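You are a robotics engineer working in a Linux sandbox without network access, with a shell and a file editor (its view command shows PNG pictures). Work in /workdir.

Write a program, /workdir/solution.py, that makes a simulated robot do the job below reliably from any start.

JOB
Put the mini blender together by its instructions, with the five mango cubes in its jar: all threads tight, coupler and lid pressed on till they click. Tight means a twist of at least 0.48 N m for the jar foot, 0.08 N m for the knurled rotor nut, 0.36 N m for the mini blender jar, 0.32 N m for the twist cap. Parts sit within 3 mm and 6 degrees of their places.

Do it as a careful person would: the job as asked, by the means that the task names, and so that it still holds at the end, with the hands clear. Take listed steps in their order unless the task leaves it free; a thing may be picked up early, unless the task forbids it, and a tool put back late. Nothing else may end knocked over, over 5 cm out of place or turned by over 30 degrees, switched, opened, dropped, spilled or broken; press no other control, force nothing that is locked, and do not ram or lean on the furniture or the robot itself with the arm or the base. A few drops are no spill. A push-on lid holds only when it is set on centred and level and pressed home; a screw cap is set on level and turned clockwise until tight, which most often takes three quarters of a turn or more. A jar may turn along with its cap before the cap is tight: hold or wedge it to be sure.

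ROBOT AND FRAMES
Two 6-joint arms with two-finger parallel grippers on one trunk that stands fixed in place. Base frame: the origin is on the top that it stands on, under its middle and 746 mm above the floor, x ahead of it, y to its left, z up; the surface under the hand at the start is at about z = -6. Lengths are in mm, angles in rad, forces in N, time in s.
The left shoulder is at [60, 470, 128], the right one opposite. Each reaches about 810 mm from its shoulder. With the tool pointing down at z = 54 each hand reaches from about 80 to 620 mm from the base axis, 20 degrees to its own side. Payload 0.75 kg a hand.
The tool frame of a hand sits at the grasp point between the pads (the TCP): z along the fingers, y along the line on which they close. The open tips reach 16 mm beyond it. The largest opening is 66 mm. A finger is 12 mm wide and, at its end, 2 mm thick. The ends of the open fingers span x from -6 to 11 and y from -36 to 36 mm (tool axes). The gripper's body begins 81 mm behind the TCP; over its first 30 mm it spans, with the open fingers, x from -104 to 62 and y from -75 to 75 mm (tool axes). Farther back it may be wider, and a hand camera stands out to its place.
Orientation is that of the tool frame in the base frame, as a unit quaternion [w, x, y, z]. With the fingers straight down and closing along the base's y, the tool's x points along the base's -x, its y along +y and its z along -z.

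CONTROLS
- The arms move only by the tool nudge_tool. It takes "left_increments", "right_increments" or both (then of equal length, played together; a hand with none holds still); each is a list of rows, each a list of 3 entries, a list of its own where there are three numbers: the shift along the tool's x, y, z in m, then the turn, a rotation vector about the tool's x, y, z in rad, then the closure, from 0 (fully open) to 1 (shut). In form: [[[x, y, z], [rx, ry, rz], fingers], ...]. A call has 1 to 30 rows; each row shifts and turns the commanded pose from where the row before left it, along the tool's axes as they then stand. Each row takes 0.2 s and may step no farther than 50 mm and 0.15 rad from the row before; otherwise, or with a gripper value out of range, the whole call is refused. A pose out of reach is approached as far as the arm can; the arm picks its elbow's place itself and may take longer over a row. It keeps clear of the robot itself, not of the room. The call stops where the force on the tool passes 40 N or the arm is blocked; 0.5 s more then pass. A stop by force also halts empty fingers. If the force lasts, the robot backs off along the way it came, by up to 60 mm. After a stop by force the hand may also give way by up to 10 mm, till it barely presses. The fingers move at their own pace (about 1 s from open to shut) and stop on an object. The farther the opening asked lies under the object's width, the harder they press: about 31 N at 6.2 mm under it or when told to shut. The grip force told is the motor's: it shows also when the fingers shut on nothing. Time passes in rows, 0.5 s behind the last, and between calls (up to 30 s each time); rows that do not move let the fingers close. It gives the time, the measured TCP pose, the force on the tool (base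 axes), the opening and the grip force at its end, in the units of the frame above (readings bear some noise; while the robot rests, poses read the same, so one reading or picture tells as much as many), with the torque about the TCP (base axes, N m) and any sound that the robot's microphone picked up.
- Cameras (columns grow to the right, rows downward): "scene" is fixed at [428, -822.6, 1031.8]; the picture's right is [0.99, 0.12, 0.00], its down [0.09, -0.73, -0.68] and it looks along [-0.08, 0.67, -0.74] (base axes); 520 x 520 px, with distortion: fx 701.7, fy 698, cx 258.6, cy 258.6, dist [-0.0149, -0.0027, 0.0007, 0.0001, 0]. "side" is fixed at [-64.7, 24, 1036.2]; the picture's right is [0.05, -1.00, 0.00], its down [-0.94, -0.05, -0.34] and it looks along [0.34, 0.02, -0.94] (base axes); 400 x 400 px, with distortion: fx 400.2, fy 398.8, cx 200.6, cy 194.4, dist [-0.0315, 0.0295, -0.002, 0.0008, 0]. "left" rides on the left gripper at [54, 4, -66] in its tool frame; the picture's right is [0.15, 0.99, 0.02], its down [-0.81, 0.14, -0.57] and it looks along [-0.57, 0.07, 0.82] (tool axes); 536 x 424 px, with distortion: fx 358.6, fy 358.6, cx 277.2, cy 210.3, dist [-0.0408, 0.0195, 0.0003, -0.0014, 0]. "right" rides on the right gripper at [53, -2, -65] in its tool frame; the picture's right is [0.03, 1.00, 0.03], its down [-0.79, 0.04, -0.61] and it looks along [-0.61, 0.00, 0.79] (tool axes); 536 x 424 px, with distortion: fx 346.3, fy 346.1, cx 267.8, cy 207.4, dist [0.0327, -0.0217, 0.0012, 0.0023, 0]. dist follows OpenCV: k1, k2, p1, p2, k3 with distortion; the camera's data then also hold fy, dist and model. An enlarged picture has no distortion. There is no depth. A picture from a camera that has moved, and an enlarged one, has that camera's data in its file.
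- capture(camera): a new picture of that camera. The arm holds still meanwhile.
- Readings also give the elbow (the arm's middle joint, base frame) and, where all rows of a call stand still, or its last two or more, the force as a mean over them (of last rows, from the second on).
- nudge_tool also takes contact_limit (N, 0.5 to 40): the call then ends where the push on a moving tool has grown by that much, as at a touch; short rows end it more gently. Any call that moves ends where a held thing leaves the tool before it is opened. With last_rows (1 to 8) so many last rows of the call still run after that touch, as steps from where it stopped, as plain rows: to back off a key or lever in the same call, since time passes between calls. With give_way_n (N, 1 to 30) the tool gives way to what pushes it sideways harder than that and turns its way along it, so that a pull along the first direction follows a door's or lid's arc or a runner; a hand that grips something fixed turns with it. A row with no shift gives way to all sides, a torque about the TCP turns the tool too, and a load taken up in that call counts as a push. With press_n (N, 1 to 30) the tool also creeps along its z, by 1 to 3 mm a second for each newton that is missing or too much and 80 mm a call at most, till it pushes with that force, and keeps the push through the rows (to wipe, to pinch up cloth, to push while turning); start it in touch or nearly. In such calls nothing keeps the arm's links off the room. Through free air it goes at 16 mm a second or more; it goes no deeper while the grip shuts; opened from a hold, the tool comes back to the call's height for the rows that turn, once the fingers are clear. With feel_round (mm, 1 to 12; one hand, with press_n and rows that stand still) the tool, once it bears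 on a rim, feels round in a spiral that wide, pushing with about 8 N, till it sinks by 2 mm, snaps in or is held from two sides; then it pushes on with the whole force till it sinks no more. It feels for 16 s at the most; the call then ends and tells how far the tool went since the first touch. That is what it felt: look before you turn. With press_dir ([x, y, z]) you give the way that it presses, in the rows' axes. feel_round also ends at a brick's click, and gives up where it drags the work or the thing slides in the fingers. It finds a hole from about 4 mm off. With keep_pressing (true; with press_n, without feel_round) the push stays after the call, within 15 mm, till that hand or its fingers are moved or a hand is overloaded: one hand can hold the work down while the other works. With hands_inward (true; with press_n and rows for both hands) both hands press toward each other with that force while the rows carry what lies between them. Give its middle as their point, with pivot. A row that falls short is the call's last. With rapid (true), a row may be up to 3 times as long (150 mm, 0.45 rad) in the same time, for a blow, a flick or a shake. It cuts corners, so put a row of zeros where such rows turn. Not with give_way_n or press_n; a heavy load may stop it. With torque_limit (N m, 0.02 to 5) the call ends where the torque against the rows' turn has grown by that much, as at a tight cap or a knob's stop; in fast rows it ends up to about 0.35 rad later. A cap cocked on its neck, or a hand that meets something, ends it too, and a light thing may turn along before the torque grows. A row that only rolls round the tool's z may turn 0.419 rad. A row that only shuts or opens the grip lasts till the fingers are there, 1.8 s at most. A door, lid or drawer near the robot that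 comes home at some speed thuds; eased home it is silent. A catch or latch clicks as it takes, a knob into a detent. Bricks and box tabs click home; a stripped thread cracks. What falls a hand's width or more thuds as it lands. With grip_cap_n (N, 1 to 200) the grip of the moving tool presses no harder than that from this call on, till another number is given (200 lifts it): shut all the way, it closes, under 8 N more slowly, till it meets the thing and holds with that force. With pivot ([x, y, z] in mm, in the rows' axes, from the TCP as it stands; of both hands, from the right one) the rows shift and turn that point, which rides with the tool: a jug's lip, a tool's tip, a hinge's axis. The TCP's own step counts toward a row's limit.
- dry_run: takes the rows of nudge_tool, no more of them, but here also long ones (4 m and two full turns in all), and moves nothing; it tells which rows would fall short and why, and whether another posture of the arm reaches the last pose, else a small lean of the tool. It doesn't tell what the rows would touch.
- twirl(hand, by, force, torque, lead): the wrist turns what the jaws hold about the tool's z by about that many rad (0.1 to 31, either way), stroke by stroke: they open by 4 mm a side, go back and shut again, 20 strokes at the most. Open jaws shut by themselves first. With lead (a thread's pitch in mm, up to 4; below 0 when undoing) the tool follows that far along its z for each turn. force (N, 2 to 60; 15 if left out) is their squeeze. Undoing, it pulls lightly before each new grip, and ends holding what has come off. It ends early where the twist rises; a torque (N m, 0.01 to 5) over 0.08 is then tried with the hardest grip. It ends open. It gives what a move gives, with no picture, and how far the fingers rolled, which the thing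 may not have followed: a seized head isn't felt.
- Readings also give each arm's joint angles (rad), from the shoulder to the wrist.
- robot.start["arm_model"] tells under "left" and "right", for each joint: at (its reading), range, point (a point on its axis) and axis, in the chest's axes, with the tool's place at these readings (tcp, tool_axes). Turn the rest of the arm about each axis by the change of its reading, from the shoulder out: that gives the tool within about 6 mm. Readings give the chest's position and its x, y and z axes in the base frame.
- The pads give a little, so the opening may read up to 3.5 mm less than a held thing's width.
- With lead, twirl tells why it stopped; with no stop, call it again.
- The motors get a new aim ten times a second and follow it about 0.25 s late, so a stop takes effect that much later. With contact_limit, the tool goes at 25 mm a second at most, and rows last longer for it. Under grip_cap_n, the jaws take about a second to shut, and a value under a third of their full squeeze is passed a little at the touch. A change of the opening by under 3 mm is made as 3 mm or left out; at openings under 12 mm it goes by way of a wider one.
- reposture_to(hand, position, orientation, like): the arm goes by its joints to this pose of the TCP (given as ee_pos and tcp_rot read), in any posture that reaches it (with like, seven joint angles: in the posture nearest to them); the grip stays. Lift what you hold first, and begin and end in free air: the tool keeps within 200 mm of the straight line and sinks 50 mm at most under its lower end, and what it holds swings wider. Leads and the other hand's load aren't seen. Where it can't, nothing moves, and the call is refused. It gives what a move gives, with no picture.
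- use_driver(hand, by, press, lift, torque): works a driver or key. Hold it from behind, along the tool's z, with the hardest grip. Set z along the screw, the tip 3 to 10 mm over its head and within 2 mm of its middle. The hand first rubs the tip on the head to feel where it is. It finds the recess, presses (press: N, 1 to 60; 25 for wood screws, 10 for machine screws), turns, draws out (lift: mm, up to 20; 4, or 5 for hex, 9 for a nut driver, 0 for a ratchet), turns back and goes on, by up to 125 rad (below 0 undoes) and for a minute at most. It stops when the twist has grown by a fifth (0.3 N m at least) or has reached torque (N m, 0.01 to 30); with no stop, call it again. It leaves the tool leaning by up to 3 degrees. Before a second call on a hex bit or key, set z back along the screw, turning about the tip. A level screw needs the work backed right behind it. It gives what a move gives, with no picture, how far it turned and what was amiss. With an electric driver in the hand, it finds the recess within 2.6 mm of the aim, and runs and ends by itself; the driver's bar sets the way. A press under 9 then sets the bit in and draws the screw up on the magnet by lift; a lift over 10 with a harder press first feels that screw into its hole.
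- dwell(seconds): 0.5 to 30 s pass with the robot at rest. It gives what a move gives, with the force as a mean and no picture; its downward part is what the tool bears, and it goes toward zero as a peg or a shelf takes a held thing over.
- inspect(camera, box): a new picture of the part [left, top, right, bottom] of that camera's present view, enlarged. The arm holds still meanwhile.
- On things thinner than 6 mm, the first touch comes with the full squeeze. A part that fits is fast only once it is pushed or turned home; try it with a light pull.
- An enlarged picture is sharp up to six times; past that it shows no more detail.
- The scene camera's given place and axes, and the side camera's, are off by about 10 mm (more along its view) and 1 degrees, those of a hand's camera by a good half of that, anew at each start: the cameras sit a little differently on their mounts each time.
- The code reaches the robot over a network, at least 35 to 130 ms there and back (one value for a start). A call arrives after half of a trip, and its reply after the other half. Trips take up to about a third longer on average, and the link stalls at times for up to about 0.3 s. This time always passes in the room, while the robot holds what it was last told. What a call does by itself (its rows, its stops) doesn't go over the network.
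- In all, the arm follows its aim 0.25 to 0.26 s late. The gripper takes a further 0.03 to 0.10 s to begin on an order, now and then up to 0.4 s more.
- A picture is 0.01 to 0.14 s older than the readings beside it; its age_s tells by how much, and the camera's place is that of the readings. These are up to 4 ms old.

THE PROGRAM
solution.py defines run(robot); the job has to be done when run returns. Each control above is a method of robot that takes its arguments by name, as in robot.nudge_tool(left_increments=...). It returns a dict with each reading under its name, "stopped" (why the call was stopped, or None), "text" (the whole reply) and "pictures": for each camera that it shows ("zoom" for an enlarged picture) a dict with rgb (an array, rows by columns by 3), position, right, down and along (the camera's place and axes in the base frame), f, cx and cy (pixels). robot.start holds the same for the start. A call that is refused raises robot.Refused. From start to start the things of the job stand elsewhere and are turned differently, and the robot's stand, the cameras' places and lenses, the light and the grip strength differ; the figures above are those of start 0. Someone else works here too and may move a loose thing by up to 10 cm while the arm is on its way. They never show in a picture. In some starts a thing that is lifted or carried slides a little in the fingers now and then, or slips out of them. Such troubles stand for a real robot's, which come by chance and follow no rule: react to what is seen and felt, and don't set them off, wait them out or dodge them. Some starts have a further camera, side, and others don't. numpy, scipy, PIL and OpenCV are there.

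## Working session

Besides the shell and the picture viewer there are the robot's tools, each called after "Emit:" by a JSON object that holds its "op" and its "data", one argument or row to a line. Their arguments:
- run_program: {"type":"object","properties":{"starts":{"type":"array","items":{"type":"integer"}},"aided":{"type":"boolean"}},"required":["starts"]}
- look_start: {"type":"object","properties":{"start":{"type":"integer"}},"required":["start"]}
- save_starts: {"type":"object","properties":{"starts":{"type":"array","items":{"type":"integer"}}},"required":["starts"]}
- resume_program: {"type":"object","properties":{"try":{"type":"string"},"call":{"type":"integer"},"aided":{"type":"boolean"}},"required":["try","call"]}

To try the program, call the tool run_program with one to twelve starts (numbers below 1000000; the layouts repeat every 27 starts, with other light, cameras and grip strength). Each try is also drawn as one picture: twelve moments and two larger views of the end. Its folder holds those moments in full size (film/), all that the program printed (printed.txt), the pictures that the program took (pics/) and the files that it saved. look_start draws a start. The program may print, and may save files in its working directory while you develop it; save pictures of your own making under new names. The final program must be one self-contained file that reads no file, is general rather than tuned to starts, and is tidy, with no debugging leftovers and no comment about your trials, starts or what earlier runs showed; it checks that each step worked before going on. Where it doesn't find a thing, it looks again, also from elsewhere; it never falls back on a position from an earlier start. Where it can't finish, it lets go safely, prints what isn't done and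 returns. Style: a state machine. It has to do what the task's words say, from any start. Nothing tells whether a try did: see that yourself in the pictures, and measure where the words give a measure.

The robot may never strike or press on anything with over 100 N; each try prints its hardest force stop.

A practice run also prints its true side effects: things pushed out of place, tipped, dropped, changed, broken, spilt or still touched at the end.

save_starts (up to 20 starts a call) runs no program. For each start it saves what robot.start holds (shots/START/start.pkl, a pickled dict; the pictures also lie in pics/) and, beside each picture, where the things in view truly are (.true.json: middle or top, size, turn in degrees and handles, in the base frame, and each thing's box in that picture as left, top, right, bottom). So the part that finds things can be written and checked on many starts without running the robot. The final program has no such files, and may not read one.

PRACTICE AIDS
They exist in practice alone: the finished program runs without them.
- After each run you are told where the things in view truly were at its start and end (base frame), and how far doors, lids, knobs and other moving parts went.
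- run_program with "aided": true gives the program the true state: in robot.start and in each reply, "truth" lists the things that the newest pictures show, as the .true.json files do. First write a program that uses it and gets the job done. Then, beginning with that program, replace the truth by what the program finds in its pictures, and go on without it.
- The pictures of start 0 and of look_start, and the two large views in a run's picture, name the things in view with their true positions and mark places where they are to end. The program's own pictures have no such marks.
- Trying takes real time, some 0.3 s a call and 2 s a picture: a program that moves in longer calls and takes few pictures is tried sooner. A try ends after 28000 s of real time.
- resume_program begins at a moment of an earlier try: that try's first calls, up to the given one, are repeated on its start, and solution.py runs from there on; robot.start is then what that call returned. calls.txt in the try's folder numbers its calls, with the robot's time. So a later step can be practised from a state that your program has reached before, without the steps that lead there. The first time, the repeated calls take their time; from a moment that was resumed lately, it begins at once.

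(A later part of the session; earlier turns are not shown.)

```bash
cd /workdir && cat src/p30_arm.py src/p50_room.py
```

```text
# ---------------------------------------------------------------- the arms

FLANGE = np.array([[0, 0, 1], [0, 1, 0], [-1, 0, 0]], float)        # tool axes on the last link
STIFFNESS = np.array([70, 235, 235, 70, 70, 9.5])                   # N m per rad
LOWEST = np.array([-2.3, -1.8, 0.3, -1.5, 0.2, -2.98])              # the joint angles that are used
HIGHEST = np.array([2.3, -0.1, 2.75, 1.5, 2.18, 2.98])
TRUST_IN_STRAIN = np.array([0, 0.5, 0.4, 0.3, 0.3, 0])
STILL = [0.0, 0.0, 0.0]


class Trouble(Exception):
    """A step did not go as it should."""


class Link:
    """The robot and its newest readings."""

    def __init__(self, robot):
        self.robot = robot
        self.readings = {key: value for key, value in robot.start.items() if key != "pictures"}
        self.heard = ""

    def call(self, control, **arguments):
        try:
            reply = getattr(self.robot, control)(**arguments)
        except self.robot.Refused as refusal:
            raise Trouble(f"{control} was refused: {refusal}") from None
        self.readings.update({key: value for key, value in reply.items() if key != "pictures"})
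        self.heard += " ".join(str(value) for key, value in reply.items() if "sound" in key or "heard" in key)
        return reply


class Arm:
    """One arm. Its joint angles are those that the motors report; poses are where the tool truly is."""

    def __init__(self, link, name):
        self.link, self.name = link, name
        model = link.readings["arm_model"][name]
        shoulder, elbow, wrist = np.array(model["point"])[[1, 3, 5]]
        self.shoulder = shoulder + link.readings["chest position"]
        self.lengths = np.linalg.norm([elbow - shoulder, wrist - elbow, model["tcp"] - wrist], axis=1)
        self.errors = np.zeros(9)           # of the six joints' zeros and of the shoulder's place
        self.aim = self.joints              # where the joints would come to rest in free air
        self.departure = self.joints        # where they stood before the last move
        self.side = np.zeros(6)             # the way each joint was last driven
        self.lead = np.zeros(6)             # how far the command lies beyond the aim, to push
        self.jaws = OPENING                 # the opening asked for
        self.load = np.zeros((0, 3))        # points on the skin of what it carries
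        self.ran_into_something = False

    def reading(self, what):
        return np.array(self.link.readings[f"{self.name}_{what}"], float)

    @property
    def read_pose(self):
        rotation = Rotation.from_quat(np.roll(self.reading("tcp_rot"), -1)).as_matrix()
        return pose(rotation, self.reading("ee_pos"))

    @property
    def joints(self):
        return self.backward(self.read_pose)

    @property
    def frame(self):
        return self.true_pose(self.joints)

    @property
    def opening(self):
        return float(self.reading("opening"))

    @property
    def skin(self):
        blocks = HAND_BODY + fingers(round(self.opening)) + fingers(round(self.jaws))
        return np.vstack([block.skin for block in blocks] + [self.load])

    def bodies(self):
        frame = self.frame
        return [(block, frame) for block in fingers(self.opening) + HAND_BODY]

    def links(self, joints):
        """The frame behind each joint."""
        frames, frame = [], shift(*self.shoulder)
        turns = rot(np.array([UP, Y_AXIS, Y_AXIS, X_AXIS, Y_AXIS, X_AXIS]) * joints[:, None])
        for turn, length in zip(turns, (0, 0, self.lengths[0], self.lengths[1], 0, self.lengths[2])):
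            frame = frame @ pose(turn, (length, 0, 0))
            frames.append(frame)
        return frames

    def forward(self, joints):
        return self.links(joints)[-1] @ pose(FLANGE)

    def backward(self, frame, least_elbow=0.0):
        """Joint angles for a pose, elbow up, or for the nearest pose with the elbow bent enough."""
        upper, fore, hand = self.lengths
        wrist = frame[:3, 3] - hand * frame[:3, 2] - self.shoulder
        elbow = np.arccos(np.clip((wrist @ wrist - upper ** 2 - fore ** 2) / (2 * upper * fore), -1, 1))
        elbow = max(elbow, least_elbow)
        pitch = -np.arctan2(wrist[2], np.hypot(*wrist[:2]))
        pitch -= np.arctan2(fore * np.sin(elbow), upper + fore * np.cos(elbow))
        rest = (rot(bearing(wrist) * UP) @ rot((pitch + elbow) * Y_AXIS)).T @ frame[:3, :3] @ FLANGE.T
        return np.array([bearing(wrist), pitch, elbow, np.arctan2(rest[1, 0], -rest[2, 0]),
                         np.arccos(np.clip(rest[0, 0], -1, 1)), np.arctan2(rest[0, 1], rest[0, 2])])

    def jacobian(self, joints, point):
        frames = self.links(joints)
        axes = np.array([frame[:3, k] for frame, k in zip(frames, (2, 1, 1, 0, 1, 0))])
        return np.vstack([np.cross(axes, point - np.array(frames)[:, :3, 3]).T, axes.T])

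    def true_pose(self, joints, errors=None):
        errors = self.errors if errors is None else errors
        return shift(*errors[6:]) @ self.forward(joints + errors[:6])

    def joints_for(self, frame):
        return np.clip(self.backward(shift(*-self.errors[6:]) @ frame, LOWEST[2]) - self.errors[:6], LOWEST, HIGHEST)

    def leeway(self, frame):
        """How far (rad) a pose keeps the joints from their ends and from awkward postures."""
        joints = self.joints_for(frame)
        elbow_out = np.cos(joints[1]) * np.sin(joints[0]) * np.sign(self.shoulder[1])
        return min(np.minimum(joints - LOWEST, HIGHEST - joints).min() - 0.07, 0.18 - elbow_out)

    @staticmethod
    def overhang(joints):
        """The lever (m) with which the arm weighs on its shoulder."""
        return abs(0.306 * np.cos(joints[1]) + 0.2 * np.cos(joints[1] + joints[2]))

    def slack(self, joints):
        """How far each joint sags, and how far its friction holds it back."""
        load = self.overhang(joints)
        return (np.array([0, 0.002 + 0.038 * load, 0.009, 0, 0, 0]),
                np.array([0.002, 0.001 + 0.032 * load, 0.0065, 0.0028, 0.0028, 0.0028]))

    @property
    def command(self):
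        sag, play = self.slack(self.aim)
        return self.forward(self.aim - sag + self.side * play + self.lead)

    @property
    def strain(self):
        """The way in which each motor is felt to pull against its joint's friction, from -1 to 1."""
        joints = self.joints
        rates, load = self.jacobian(joints, self.links(joints)[4][:3, 3]), self.overhang(joints)
        torques = np.r_[self.reading("wrist_force") @ rates[:3, :3] / 1000, self.reading("torque") @ rates[3:, 3:]]
        return np.clip(([0, 1.7 * load, 0.1, 0, 0, 0] - torques) / [0.2, 0.6 + 3.4 * load, 1, 0.08, 0.23, 0.03], -1, 1)

    def anchor(self):
        """After a move through free air, take the joints to be where the command puts them."""
        reckoned = np.clip(self.side + (self.aim - self.joints) / self.slack(self.aim)[1], -1.3, 1.3)
        self.aim, self.side = self.joints, reckoned + TRUST_IN_STRAIN * (self.strain - reckoned)

    def send(self, path, rest=1, eager=1000.0, press=0.0, at=STILL, **options):
        """Drive to these joint angles one after the other, pressing down (N) at a point.

        Returns why the arm stopped, if it did."""
        rows, closure, self.departure = [], float(1 - self.jaws / OPENING), self.joints
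        for joints in path:
            way = joints - self.aim
            more = -press / 1000 * self.jacobian(joints + self.errors[:6], at)[2] / STIFFNESS - self.lead
            rates = [self.jacobian(via, self.forward(via)[:3, 3]) @ (way + more)
                     for via in np.linspace(self.aim, joints, 3)]
            count = int((np.linalg.norm(np.reshape(rates, (-1, 2, 3)), axis=2) / [26, 0.1]).max()) + 1
            for _ in range(count):
                before, self.aim, self.lead = self.command, self.aim + way / count, self.lead + more / count
                self.side = np.clip(self.side + np.clip(eager * way, -1.3, 1.3),
                                    np.minimum(self.side, -1), np.maximum(self.side, 1))
                step = twist_of(inverse(before) @ self.command)
                rows.append([(step[:3] / 1000).tolist(), step[3:].tolist(), closure])
        rows += [[STILL, STILL, closure]] * rest
        for first in range(0, len(rows), 30):
            reply = self.link.call("nudge_tool", **{f"{self.name}_increments": rows[first:first + 30]}, **options)
            if reply["stopped"]:
                self.aim, self.lead, self.side = self.joints, np.zeros(6), np.divide(*self.slack(self.joints))
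                return reply["stopped"]
        return None

    def route(self, goals, step=26.0):
        """Joint angles along a way through some poses: straight where it is short, else round the shoulder."""
        path = [self.aim]
        for goal in goals:
            start, end = path[-1], self.joints_for(goal)
            begin, finish = self.true_pose(start)[:3, 3], self.true_pose(end)[:3, 3]
            count = int(max(np.linalg.norm(finish - begin) / step, np.abs(end - start).max() / 0.09) + 0.999)
            straight = [2] if apart(begin, finish) > 80 else [0, 1, 2]
            for share in np.arange(1, count + 1) / count:
                via = self.true_pose(start + share * (end - start))
                via[straight, 3] = (begin + share * (finish - begin))[straight]
                path.append(self.joints_for(via))
        return path[1:]

    def go(self, path, **options):
        """Drive along a way on which nothing should be met."""
        stopped = self.send(path, **options)
        self.ran_into_something = bool(stopped)
        if stopped:
            raise Trouble(stopped)

    def move(self, goal, step=26.0):
        self.go(self.route([goal], step))

    def miss(self, goal):
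        """The shift of the fingertips and the turn that would take the tool to a pose."""
        frame = self.frame
        return np.r_[apply(goal, TIP) - apply(frame, TIP), rotvec(goal[:3, :3] @ frame[:3, :3].T)]

    def settle(self, goal, across=0.6, height=1.5, turn=0.015, tries=10):
        """In free air, correct the tool's pose till it is within these bounds, reversing few joints."""
        bounds = np.array([across, across, height, turn, turn, turn])
        for _ in range(tries):
            self.anchor()
            miss = self.miss(goal) / bounds
            if max(np.hypot(*miss[:2]), abs(miss[2]), np.linalg.norm(miss[3:])) < 1:
                break
            if self.miss(goal)[2] < -3.5 and self.reading("wrist_force")[2] > 16:
                self.ran_into_something = True
                raise Trouble("the hand met something")
            rates = self.jacobian(self.aim, apply(goal, TIP)) / bounds[:, None]
            way = np.linalg.solve(rates, miss)
            moving = np.ones(6, bool)
            for joint in np.argsort(np.abs(way)):
                fewer = moving & (np.arange(6) != joint)
                trial = np.linalg.lstsq(rates * fewer, miss, rcond=None)[0]
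                if way[joint] * self.side[joint] < 0 and np.linalg.norm(rates @ trial - miss) < 0.6:
                    moving, way = fewer, trial
            self.go([self.aim + 0.4 * way, self.aim + 0.8 * way], rest=0)

    def relax(self):
        """Take the push off whatever the hand bears on, without moving."""
        self.send(np.linspace(self.aim, self.joints, 4)[1:], eager=0)

    def grip(self, opening, force=200):
        self.jaws = opening
        self.send([], rest=5, grip_cap_n=force)


# ---------------------------------------------------------------- the room and the ways through it

TRUNK = Block(drum(70, 0, 1100, 12) - 20 * X_AXIS)
TURRET = Block(drum(65, 0, 200, 12))
SIDES = [Block(cuboid((-500, side * 585, 0), (1000, side * 900, 900))) for side in (1, -1)]
TRAYS = Block(cuboid((-500, -900, -100), (1000, 900, 14)))
UNSEEN = Block(cuboid((-500, -900, -100), (1000, 900, 135)))
LEAFLET = Block([(x, y, z) for x, z in ((180, 90), (310, 270), (600, 270), (600, 90)) for y in (-330, 200)])
WORKSPACE = Block(np.vstack([drum(60, 0, 1, 12), drum(140, 70, 360, 12)]))      # of a hand that works on a seat


class Obstacles:
    """Convex bodies at their poses."""

    def __init__(self, bodies):
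        faces = [block.faces @ inverse(frame) for block, frame in bodies]
        self.faces = np.vstack(faces)
        self.firsts = np.cumsum([0] + [len(some) for some in faces[:-1]])

    def gap(self, frame, points):
        """About how far some points, given in a frame, keep from all of them."""
        faces = self.faces @ frame
        return np.maximum.reduceat(faces[:, :3] @ points.T + faces[:, 3:], self.firsts).min()


class Thing:
    """A part and the pose in which it was last seen."""

    def __init__(self, part, frame, score=1.0):
        self.part, self.frame = part, frame
        self.score = score                  # above 0 where it surely is that part

    @property
    def place(self):
        return self.frame[:3, 3]


class Room:
    """The arms, the things around them, and moves that keep clear of these."""

    def __init__(self, link):
        self.arms = [Arm(link, name) for name in HANDS]
        self.other = dict(zip(self.arms, self.arms[::-1]))
        self.cameras = {arm: Camera(arm, self.other[arm]) for arm in self.arms}
        self.survey = Survey(self.arms)
        self.fixtures = [(block, np.eye(4)) for block in SIDES + [TRUNK]]
        self.fixtures += [(TURRET, shift(*arm.shoulder[:2])) for arm in self.arms]
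        self.floor = UNSEEN, np.eye(4)
        self.table = 0.0
        self.base = None
        self.built = []                     # the parts that are together, from the base up
        self.loose = []
        self.set_in = None                  # a thing that is on its seat, but not yet done

    @property
    def scale(self):
        return self.survey.scale

    def nearer_arm(self, point):
        return min(self.arms, key=lambda arm: apart(arm.shoulder, point))

    def seat(self, part):
        return raised(self.base.frame, part.seat * self.scale)

    def stack_shape(self, seated):
        """The round edges of what is built, from its topmost carrier up, about the seat of a part."""
        def lifted(shapes, kind):
            return [(r0, z0 + rise, r1, z1 + rise, *rest)
                    for shape, rise in shapes for r0, z0, r1, z1, *rest in getattr(shape, kind)]

        shapes = [(part.built_in, part.seat - seated.seat) for part in self.built]
        shown = shapes[max(k for k, part in enumerate(self.built) if part.carries):]
        if self.set_in:
            shapes.append((self.set_in.part.shape, self.set_in.part.seat - seated.seat))
        rings = [(r, z + rise, look) for shape, rise in shown for r, z, look in shape.rings]
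        return Shape(lifted(shapes, "walls"), rings, lifted(shown, "flanks"), enough=0.42, scale=self.scale)

    def bodies(self, but=None):
        """What stands on the table, but for one thing; the base stands for all that is built."""
        stack = [(part.swept, self.seat(part)) for part in self.built if but is not self.base]
        return self.fixtures + stack + [(thing.part.body, thing.frame) for thing in self.loose if thing is not but]

    def obstacles(self, arm, more=()):
        unfinished = [(self.set_in.part.swept, self.set_in.frame)] if self.set_in else []
        return Obstacles([*self.bodies(), *unfinished, self.floor, *self.other[arm].bodies(), *more])

    def travel(self, arm, goal):
        """Take the tool to a pose by the lowest way that keeps clear of everything."""
        obstacles, skin, start = self.obstacles(arm), arm.skin, arm.true_pose(arm.aim)
        ways = []
        for detour, level in product(([], [self.parked(arm)]), range(0, 440, 40)):
            path = arm.route([raised(via, max(level - via[2, 3], 0)) for via in (start, *detour, goal)] + [goal])
            tools = np.array([arm.true_pose(joints) for joints in [arm.aim] + path])
            gaps = np.array([obstacles.gap(tool, skin) for tool in tools])
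            wanted = [gaps[end] - 4 + 0.3 * np.linalg.norm((tools - tools[end])[:, :3, 3], axis=1) for end in (0, -1)]
            ways.append(((gaps - np.minimum(np.minimum(*wanted), 30)).min(), gaps, path))
            if ways[-1][0] > 0:
                break
        _, gaps, path = max(ways, key=lambda way: way[0])
        #D log('travel', arm.name, apply(goal, TIP), 'level', level, 'spare', round(_), 'gap', round(gaps.min()), len(path))
        if gaps.min() < min(gaps[0], gaps[-1], 10) - 10:
            raise Trouble("there is no clear way")
        arm.go(path)
        arm.anchor()

    @staticmethod
    def parked(arm, roll=0.0):
        side = np.sign(arm.shoulder[1])
        return tool_at(arm.shoulder + [250, -70 * side, 170], tool_axes(roll - 0.3 * side))

    def park(self, arm, roll=0.0):
        self.travel(arm, self.parked(arm, roll))

    def face(self, arm, point, distance, lean=0.0, roll=0.0, avoid=()):
        """Bring an arm's camera to look at a point, from as near to the stance asked as it can."""
        arm.jaws = OPENING
        camera, obstacles, skin = self.cameras[arm], self.obstacles(arm, avoid), arm.skin
        changes = product(np.arange(-1, 1.01, 0.1), np.arange(-1.2, 1.21, 0.4), np.arange(-1.2, 1.21, 0.3),
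                          (0, 0.15, -0.15, 0.3, 0.6))
        for leaning, rolling, around, farther in sorted(changes, key=lambda c: np.abs(c) @ [1, 0.4, 0.6, 1.3]):
            azimuth = bearing(point - arm.shoulder) + around
            axes = rot(-(lean + leaning) * heading(azimuth + np.pi / 2)) @ tool_axes(azimuth + roll + rolling)
            sight = apply(camera.mount, distance * (1 + farther) * unit(np.array([0, -0.2, 1])))
            tool = pose(axes, point - axes @ sight)
            if arm.leeway(tool) > 0 and obstacles.gap(tool, skin) > 25:
                #D log('face', arm.name, point, distance, np.array([lean, roll]), np.array([leaning, rolling, around, farther]))
                self.travel(arm, tool)
                return camera
        raise Trouble("there is no place to look from")
```

```bash
cd /workdir && cat src/p60_finder.py src/p70_plans.py
```

```text
# ---------------------------------------------------------------- finding the parts

SWEEP = [((x, side * y), side * roll)       # spots of the table, and the hand's roll to look at them with
         for x, y, roll in ((330, 270, 0), (400, 190, 2.6), (210, 300, 0), (190, 170, 0), (60, 270, 0),
                            (430, 340, -2.6), (300, 410, 1.3), (520, 200, -2.6), (300, 120, 1.3))
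         for side in (-1, 1)]
DISTRUST = 0.06                             # what a thing's score loses with each try at it


def red_patch(view):
    """The middle of the largest red patch in a picture, if there is one."""
    colours = cv2.GaussianBlur(view.colours, (0, 0), 2)
    red = (np.log(colours[..., 0] / colours[..., 1]) > 0.5).astype(np.uint8)
    _, _, stats, middles = cv2.connectedComponentsWithStats(red)
    areas = stats[1:, cv2.CC_STAT_AREA]
    return middles[1 + areas.argmax()] if areas.max(initial=0) > 1500 else None


class Finder:
    """Keeps the room's knowledge of where things stand up to date."""

    def __init__(self, room):
        self.room = room
        self.tried = []                     # the places at which things were to be taken

    def find_mounts(self):
        room = self.room
        for arm, camera in room.cameras.items():
            for roll in (0, 1, -1, 2, -2):
                room.park(arm, roll)
                doubt = camera.find_mount()
                if doubt is not None:
                    room.survey.unknown(camera, np.zeros(6), doubt)
                    break
            else:
                raise Trouble(f"the {arm.name} camera does not make out its fingers")

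    def find_base(self, arm):
        """Look for the base by its colour, and then for the top of what is built."""
        room = self.room
        middle = room.base.place if room.base else np.array([350.0, 0, 0])
        for aside in ((0, 0, 0), (-70, 0, 0), (0, 120, 0), (0, -120, 0)):
            camera = room.face(arm, middle + aside + 90 * UP, 380, 0.1)
            view = camera.look()
            pixel = red_patch(view)
            if pixel is None:
                continue
            guess = shift(*view.on_level(pixel, room.table + 35)[:2], room.table)
            room.built = room.built or [BASE]
            found = camera.look_for(room.stack_shape(BASE), guess, 60, 0.1)
            if found.support:
                top = apply(found.frame, room.stack_shape(BASE).points.mean(0) * UP)
                room.base = Thing(BASE, shift(*top[:2], found.place[2]))
                return
        raise Trouble("the base is not to be seen")

    def sight(self, arm, thing, stance, radius=14, tilt=0.02):
        """Look at a thing from a stance: a distance, a lean and a roll."""
        camera = self.room.face(arm, thing.place + 0.8 * thing.part.height * UP, *stance)
        shape = thing.part.shape.sized(self.room.scale)
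        found = camera.look_for(shape, thing.frame, radius, tilt, any_turn=True)
        return camera.look_for(shape, found.frame, 6, tilt) if found.support and radius > 20 else found

    def calibrate_on(self, arm, thing, stance, radius):
        """Add a sighting of an upright, round thing to the survey; False if it is not where it was."""
        room = self.room
        found = self.sight(arm, thing, stance, radius, 0.2)
        if found.support < 0.62 or not room.survey.add(thing, room.cameras[arm], found):
            #D log('survey: no', arm.name, thing.part.name, found.support)
            return False
        thing.frame = shift(*room.survey[thing])
        #D log('survey', arm.name, thing.part.name, round(found.support, 2), off(thing.part, thing.frame), round(room.scale, 4), np.degrees(arm.errors[:6]), arm.errors[6:])
        return True

    def survey_base(self, arm):
        """Calibrate an arm by looking at the base from several stances."""
        count = 0
        for stance in 2 * [(230, 0.4, 0), (200, 0.45, 2.5), (180, 0.35, 1), (190, 0.55, -1.3), (180, 0.35, -2.5)]:
            if self.calibrate_on(arm, self.room.base, stance, 45 if count < 3 else 18):
                count += 1
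            else:
                self.find_base(arm)
            if count == 5:
                return
        raise Trouble(f"the {arm.name} arm could not be calibrated")

    def locate(self, arm, thing):
        """Measure a loose thing from two sides. If it is not there, it is struck from the list."""
        known, count = Estimate(thing.frame, [30, 30, 8, 0.002, 0.002, 1]), 0
        self.tried.append(thing.place)
        thing.score -= DISTRUST
        for roll in (-1, 1, 0):
            found = self.sight(arm, thing, (150 + 2 * thing.part.girth, 0.05, roll))
            #D if found.support and not known.agrees(found): log('locate: disagrees', found.place - known.place, round(found.support, 2))
            if found.support and known.agrees(found):
                known, count = known.refined(found), count + 1
                thing.frame = upright(known.frame)
            if count == 2:
                #D log('located', thing.part.name, off(thing.part, thing.frame))
                return True
        self.room.loose = [other for other in self.room.loose if other is not thing]
        return False

    def lacks(self, part, needed):
        return sum(thing.part is part and thing.score > 0 for thing in self.room.loose) < needed.count(part)

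    def rivals(self, part, place):
        """The known things that leave a part no room at a place."""
        return [thing for thing in self.room.loose + [self.room.base]
                if apart(place, thing.place) < 0.65 * (part.girth + thing.part.girth)]

    def hints(self, view, centre, part, count):
        """Poses at which a picture of the table may show a part, with the support for them."""
        shape, shifts = part.landmark._replace(scale=self.room.scale, blur=0.5), grid(300, 3)
        guesses = [shift(*centre + level * UP) @ spin(turn) for level in part.levels
                   for turn in np.unique(np.arange(5) * shape.period / 5)]
        for _, start in search(view, shape, guesses, shifts[view.sees(centre + shifts)], 3, count=count):
            frame, _, support, trace = fit(view, shape, start, [4, 4, 4, 0.01, 0.01, 0.3 if shape.period else 1e-4], 5)
            if trace.share > 0.8 - part.girth / 130 and support > 0.6 * part.sure:
                yield support / part.sure, part, frame

    def scan(self, spot, roll, needed):
        """Look for the parts that are still lacking around one spot of the table."""
        room, centre = self.room, np.r_[spot, self.room.table]
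        camera = room.face(room.nearer_arm(centre), centre + 30 * UP, 330, 0.15 * abs(roll), roll)
        view = camera.look()
        hints = [hint for part in dict.fromkeys(needed) if self.lacks(part, needed)
                 for hint in self.hints(view, centre, part, 7 if part in (CUBE, NUT) else 3)]
        #D scanned(view, centre, hints)
        for _, part, frame in sorted(hints, key=lambda hint: -hint[0]):
            if not self.lacks(part, needed) or any(rival.score > 0 for rival in self.rivals(part, frame[:3, 3])):
                continue
            found = camera.look_for(part.shape.sized(room.scale), frame, 8, any_turn=True)
            frame = upright(Estimate(frame, [9, 9, 4, 0.002, 0.002, 1]).refined(found).frame)
            thing, rivals = Thing(part, frame, found.support - part.sure), self.rivals(part, frame[:3, 3])
            thing.score -= DISTRUST * sum(apart(place, thing.place) < 10 for place in self.tried)
            #D log('hint', part.name, round(_ * part.sure, 2), round(found.support, 2), off(part, frame))
            if thing.score > max([-0.1] + [rival.score for rival in rivals]):
                room.loose = [other for other in room.loose if other not in rivals] + [thing]

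    def take_stock(self, needed, first=()):
        """Search the table, beginning at some spots, till these parts are found for sure."""
        for spot, roll in [*product(first, (0, 1.5, -2.6)), *SWEEP]:
            if any(self.lacks(part, needed) for part in needed):
                self.scan(spot, roll, needed)


# ---------------------------------------------------------------- choosing grips

LEANS = sorted(np.arange(-10, 11) / 10, key=lambda lean: abs(lean - 0.01))
NOTCH = np.pi / 36                          # the step by which turns are planned


class Hold:
    """One arm's grip on a part, at a lean and a turn about the part."""

    def __init__(self, arm, part, grip, lean, scale):
        self.arm, self.part, self.grip, self.lean = arm, part, grip, lean
        self.tool, self.opening = grip.hold(lean, scale)                # the tool's pose on the part
        self.loose, self.turns = grip.loosened(self.opening), grip in part.turning
        self.way = ((part.height - grip.tip) * scale + 20) / np.cos(lean)      # back along the fingers, to be clear

    def about(self, angle):
        hold = copy(self)
        hold.tool = spin(angle) @ self.tool
        return hold

    def is_shut_on_part(self):
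        if self.grip.inside:
            return self.opening - 9 < self.arm.opening < min(self.opening + 9, OPENING - 0.7)
        return max(self.opening - 4.5, self.opening / 3) < self.arm.opening < self.opening + 3


class Planner:
    """Chooses holds that the arms reach and that have room."""

    def __init__(self, room):
        self.room = room
        self.body = np.vstack([block.skin for block in HAND_BODY])

    def holds(self, part, grips, arms):
        """The ways to hold a part, the most upright first."""
        holds = [Hold(arm, part, grip, lean, self.room.scale) for lean in LEANS for grip in grips for arm in arms
                 if grip.leans[0] <= lean <= grip.leans[1]]
        return [hold for hold in holds if hold.loose > 12]

    def strokes(self, hold, frame, rise=0.0):
        """For each notch of a hold's turn about a part on the blender, how many notches on it is still possible."""
        arm, obstacles = hold.arm, Obstacles(self.room.bodies())
        tools = [frame @ spin(k * NOTCH) @ hold.tool for k in range(72)]
        possible = [min(arm.leeway(tool), arm.leeway(raised(tool, rise)), arm.leeway(backed(tool, hold.way))) > 0
                    and obstacles.gap(tool, self.body) > 8 for tool in tools]
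        return np.array([np.argmin(np.roll(possible, -k - 1)[::-1]) for k in range(72)])

    def stroke(self, arm, centre, most, step=NOTCH):
        """The tool's poses on a clockwise turn from where it is, as far as it can go."""
        start, tools = arm.true_pose(arm.aim), []
        things, other_hand, skin = Obstacles(self.room.bodies()), Obstacles(self.room.other[arm].bodies()), arm.skin
        for angle in np.arange(step, most, step):
            tool = turned(start, centre, angle)
            if arm.leeway(tool) < -0.03 or things.gap(tool, self.body) < 5 or other_hand.gap(tool, skin) < -3:
                break
            tools.append(tool)
        return tools

    @staticmethod
    def merit(hold, notches, turn):
        return min(notches * NOTCH, turn * hold.turns + 0.4) - 1.5 * abs(hold.lean) - hold.grip.drawback

    def for_picking(self, thing):
        """The best hold for taking a loose thing up and bringing it to its seat."""
        room, part, best = self.room, thing.part, (-np.inf, None)
        around, below = Obstacles(room.bodies(but=thing)), Obstacles(room.bodies() + [room.floor])
        for hold in self.holds(part, part.grips, room.arms):
            blind = 1 - room.cameras[hold.arm].covers(drum(0.7 * part.girth, 0, 0), hold.tool)
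            drawback = 2 * blind + 2 * (hold.arm is not room.nearer_arm(thing.place))
            if self.merit(hold, 72, part.turn) - drawback < best[0] or apart(hold.arm.shoulder, thing.place) > 720:
                continue
            notches = 72 if part is CUBE else self.strokes(hold, room.seat(part), part.entry + 4).max()
            for option in [hold.about(np.radians(yaw)) for yaw in hold.grip.yaws if notches]:
                tool = thing.frame @ option.tool
                tools = tool, backed(tool, hold.way), raised(tool, 30)
                leeway = min(hold.arm.leeway(tool) for tool in tools)
                if leeway > 0:
                    skin = np.vstack([finger.skin for finger in fingers(hold.loose)])
                    gap = min(min(around.gap(tool, skin), below.gap(tool, self.body) - 8) for tool in tools)
                    merit = self.merit(hold, notches, part.turn) - drawback
                    merit += 0.5 * min(leeway - 0.5, 0) + 0.15 * min(gap - 9, 0)
                    best = max(best, (merit, option), key=lambda item: item[0]) if gap > -3 else best
        if not best[1]:
            raise Trouble("no hand gets at it")
        #D log('plan', part.name, best[1].arm.name, 'lean', best[1].lean, 'merit', round(best[0], 2))
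        return best[1]

    def for_placing(self, hold):
        """The turn with which a held part is best set on its seat: with room to screw, and in the other hand's view."""
        part, seat = hold.part, self.room.seat(hold.part)
        notches = self.strokes(hold, seat, part.entry + 4)
        sight = unit((self.room.other[hold.arm].frame - seat)[:2, 3])

        def merit(k):
            tool = seat @ spin(k * NOTCH) @ hold.tool
            return (self.merit(hold, notches[k], part.turn) + min(hold.arm.leeway(tool), 0.3)
                    - 18 / part.girth * abs(tool[:2, 1] @ sight))

        if not notches.any():
            raise Trouble("its seat is out of reach")
        return spin(max(np.flatnonzero(notches), key=merit) * NOTCH)

    def for_turning(self, part, frame, turn):
        """The best hold for turning a part on the blender by an angle."""
        itself, options = Obstacles([(part.body, np.eye(4))]), []
        for hold in self.holds(part, part.turning, self.room.arms):
            notches = self.strokes(hold, frame)
            options += [(self.merit(hold, notches[yaw // 5], turn), hold, yaw) for yaw in hold.grip.yaws
                        if notches[yaw // 5] > 2 and itself.gap(spin(np.radians(yaw)) @ hold.tool, self.body) > 3]
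        for _, hold, yaw in sorted(options, key=lambda option: -option[0]):
            hold = hold.about(np.radians(yaw))
            tools = [frame @ spin(-k * NOTCH) @ hold.tool for k in range(-1, 4)]
            if not part.held_under or self.for_steadying(hold, tools, len(tools)):
                #D log('plan turn', part.name, hold.arm.name, 'lean', hold.lean, 'grip', hold.grip.width, 'merit', _)
                return hold
        raise Trouble("no hand gets at it")

    def for_steadying(self, turner, tools, at_least=1):
        """The other hand's hold on the part under the one being turned, if it has one.

        It is clear of as many of the turning hand's poses as it can be."""
        room, part, options = self.room, turner.part.held_under, [(-np.inf, None)]
        seat = room.seat(part)
        turning = [Obstacles([(block, tool) for block in HAND_BODY + fingers(turner.loose)]) for tool in tools]
        for lean in (-0.9, -1.1, -1.3):
            hold = Hold(room.other[turner.arm], part, part.grips[0], lean, room.scale)
            skin = np.vstack([self.body] + [finger.skin for finger in fingers(hold.opening)])
            for k in np.flatnonzero(self.strokes(hold, seat)):
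                option = hold.about(k * NOTCH)
                gaps = np.minimum.accumulate([hand.gap(seat @ option.tool, skin) for hand in turning])
                if np.sum(gaps > 0) >= at_least:
                    options.append((np.clip(gaps, -1, 8).sum() + hold.arm.leeway(seat @ option.tool) + lean, option))
        return max(options, key=lambda option: option[0])[1]

    def for_filling(self, arm, opening):
        """The hold that reaches farthest into the jar with the fingers opened so far."""
        seat = self.room.seat(JAR)
        options = [hold.about(bearing(seat[:3, 3] - arm.shoulder)) for hold in self.holds(JAR, MOUTH, [arm])
                   if hold.opening > opening + 8]
        for hold in sorted(options, key=lambda hold: hold.grip.tip):
            if min(arm.leeway(backed(seat @ hold.tool, way)) for way in (0, hold.way + 15)) > 0:
                return hold
        raise Trouble("the jar is out of reach")
```

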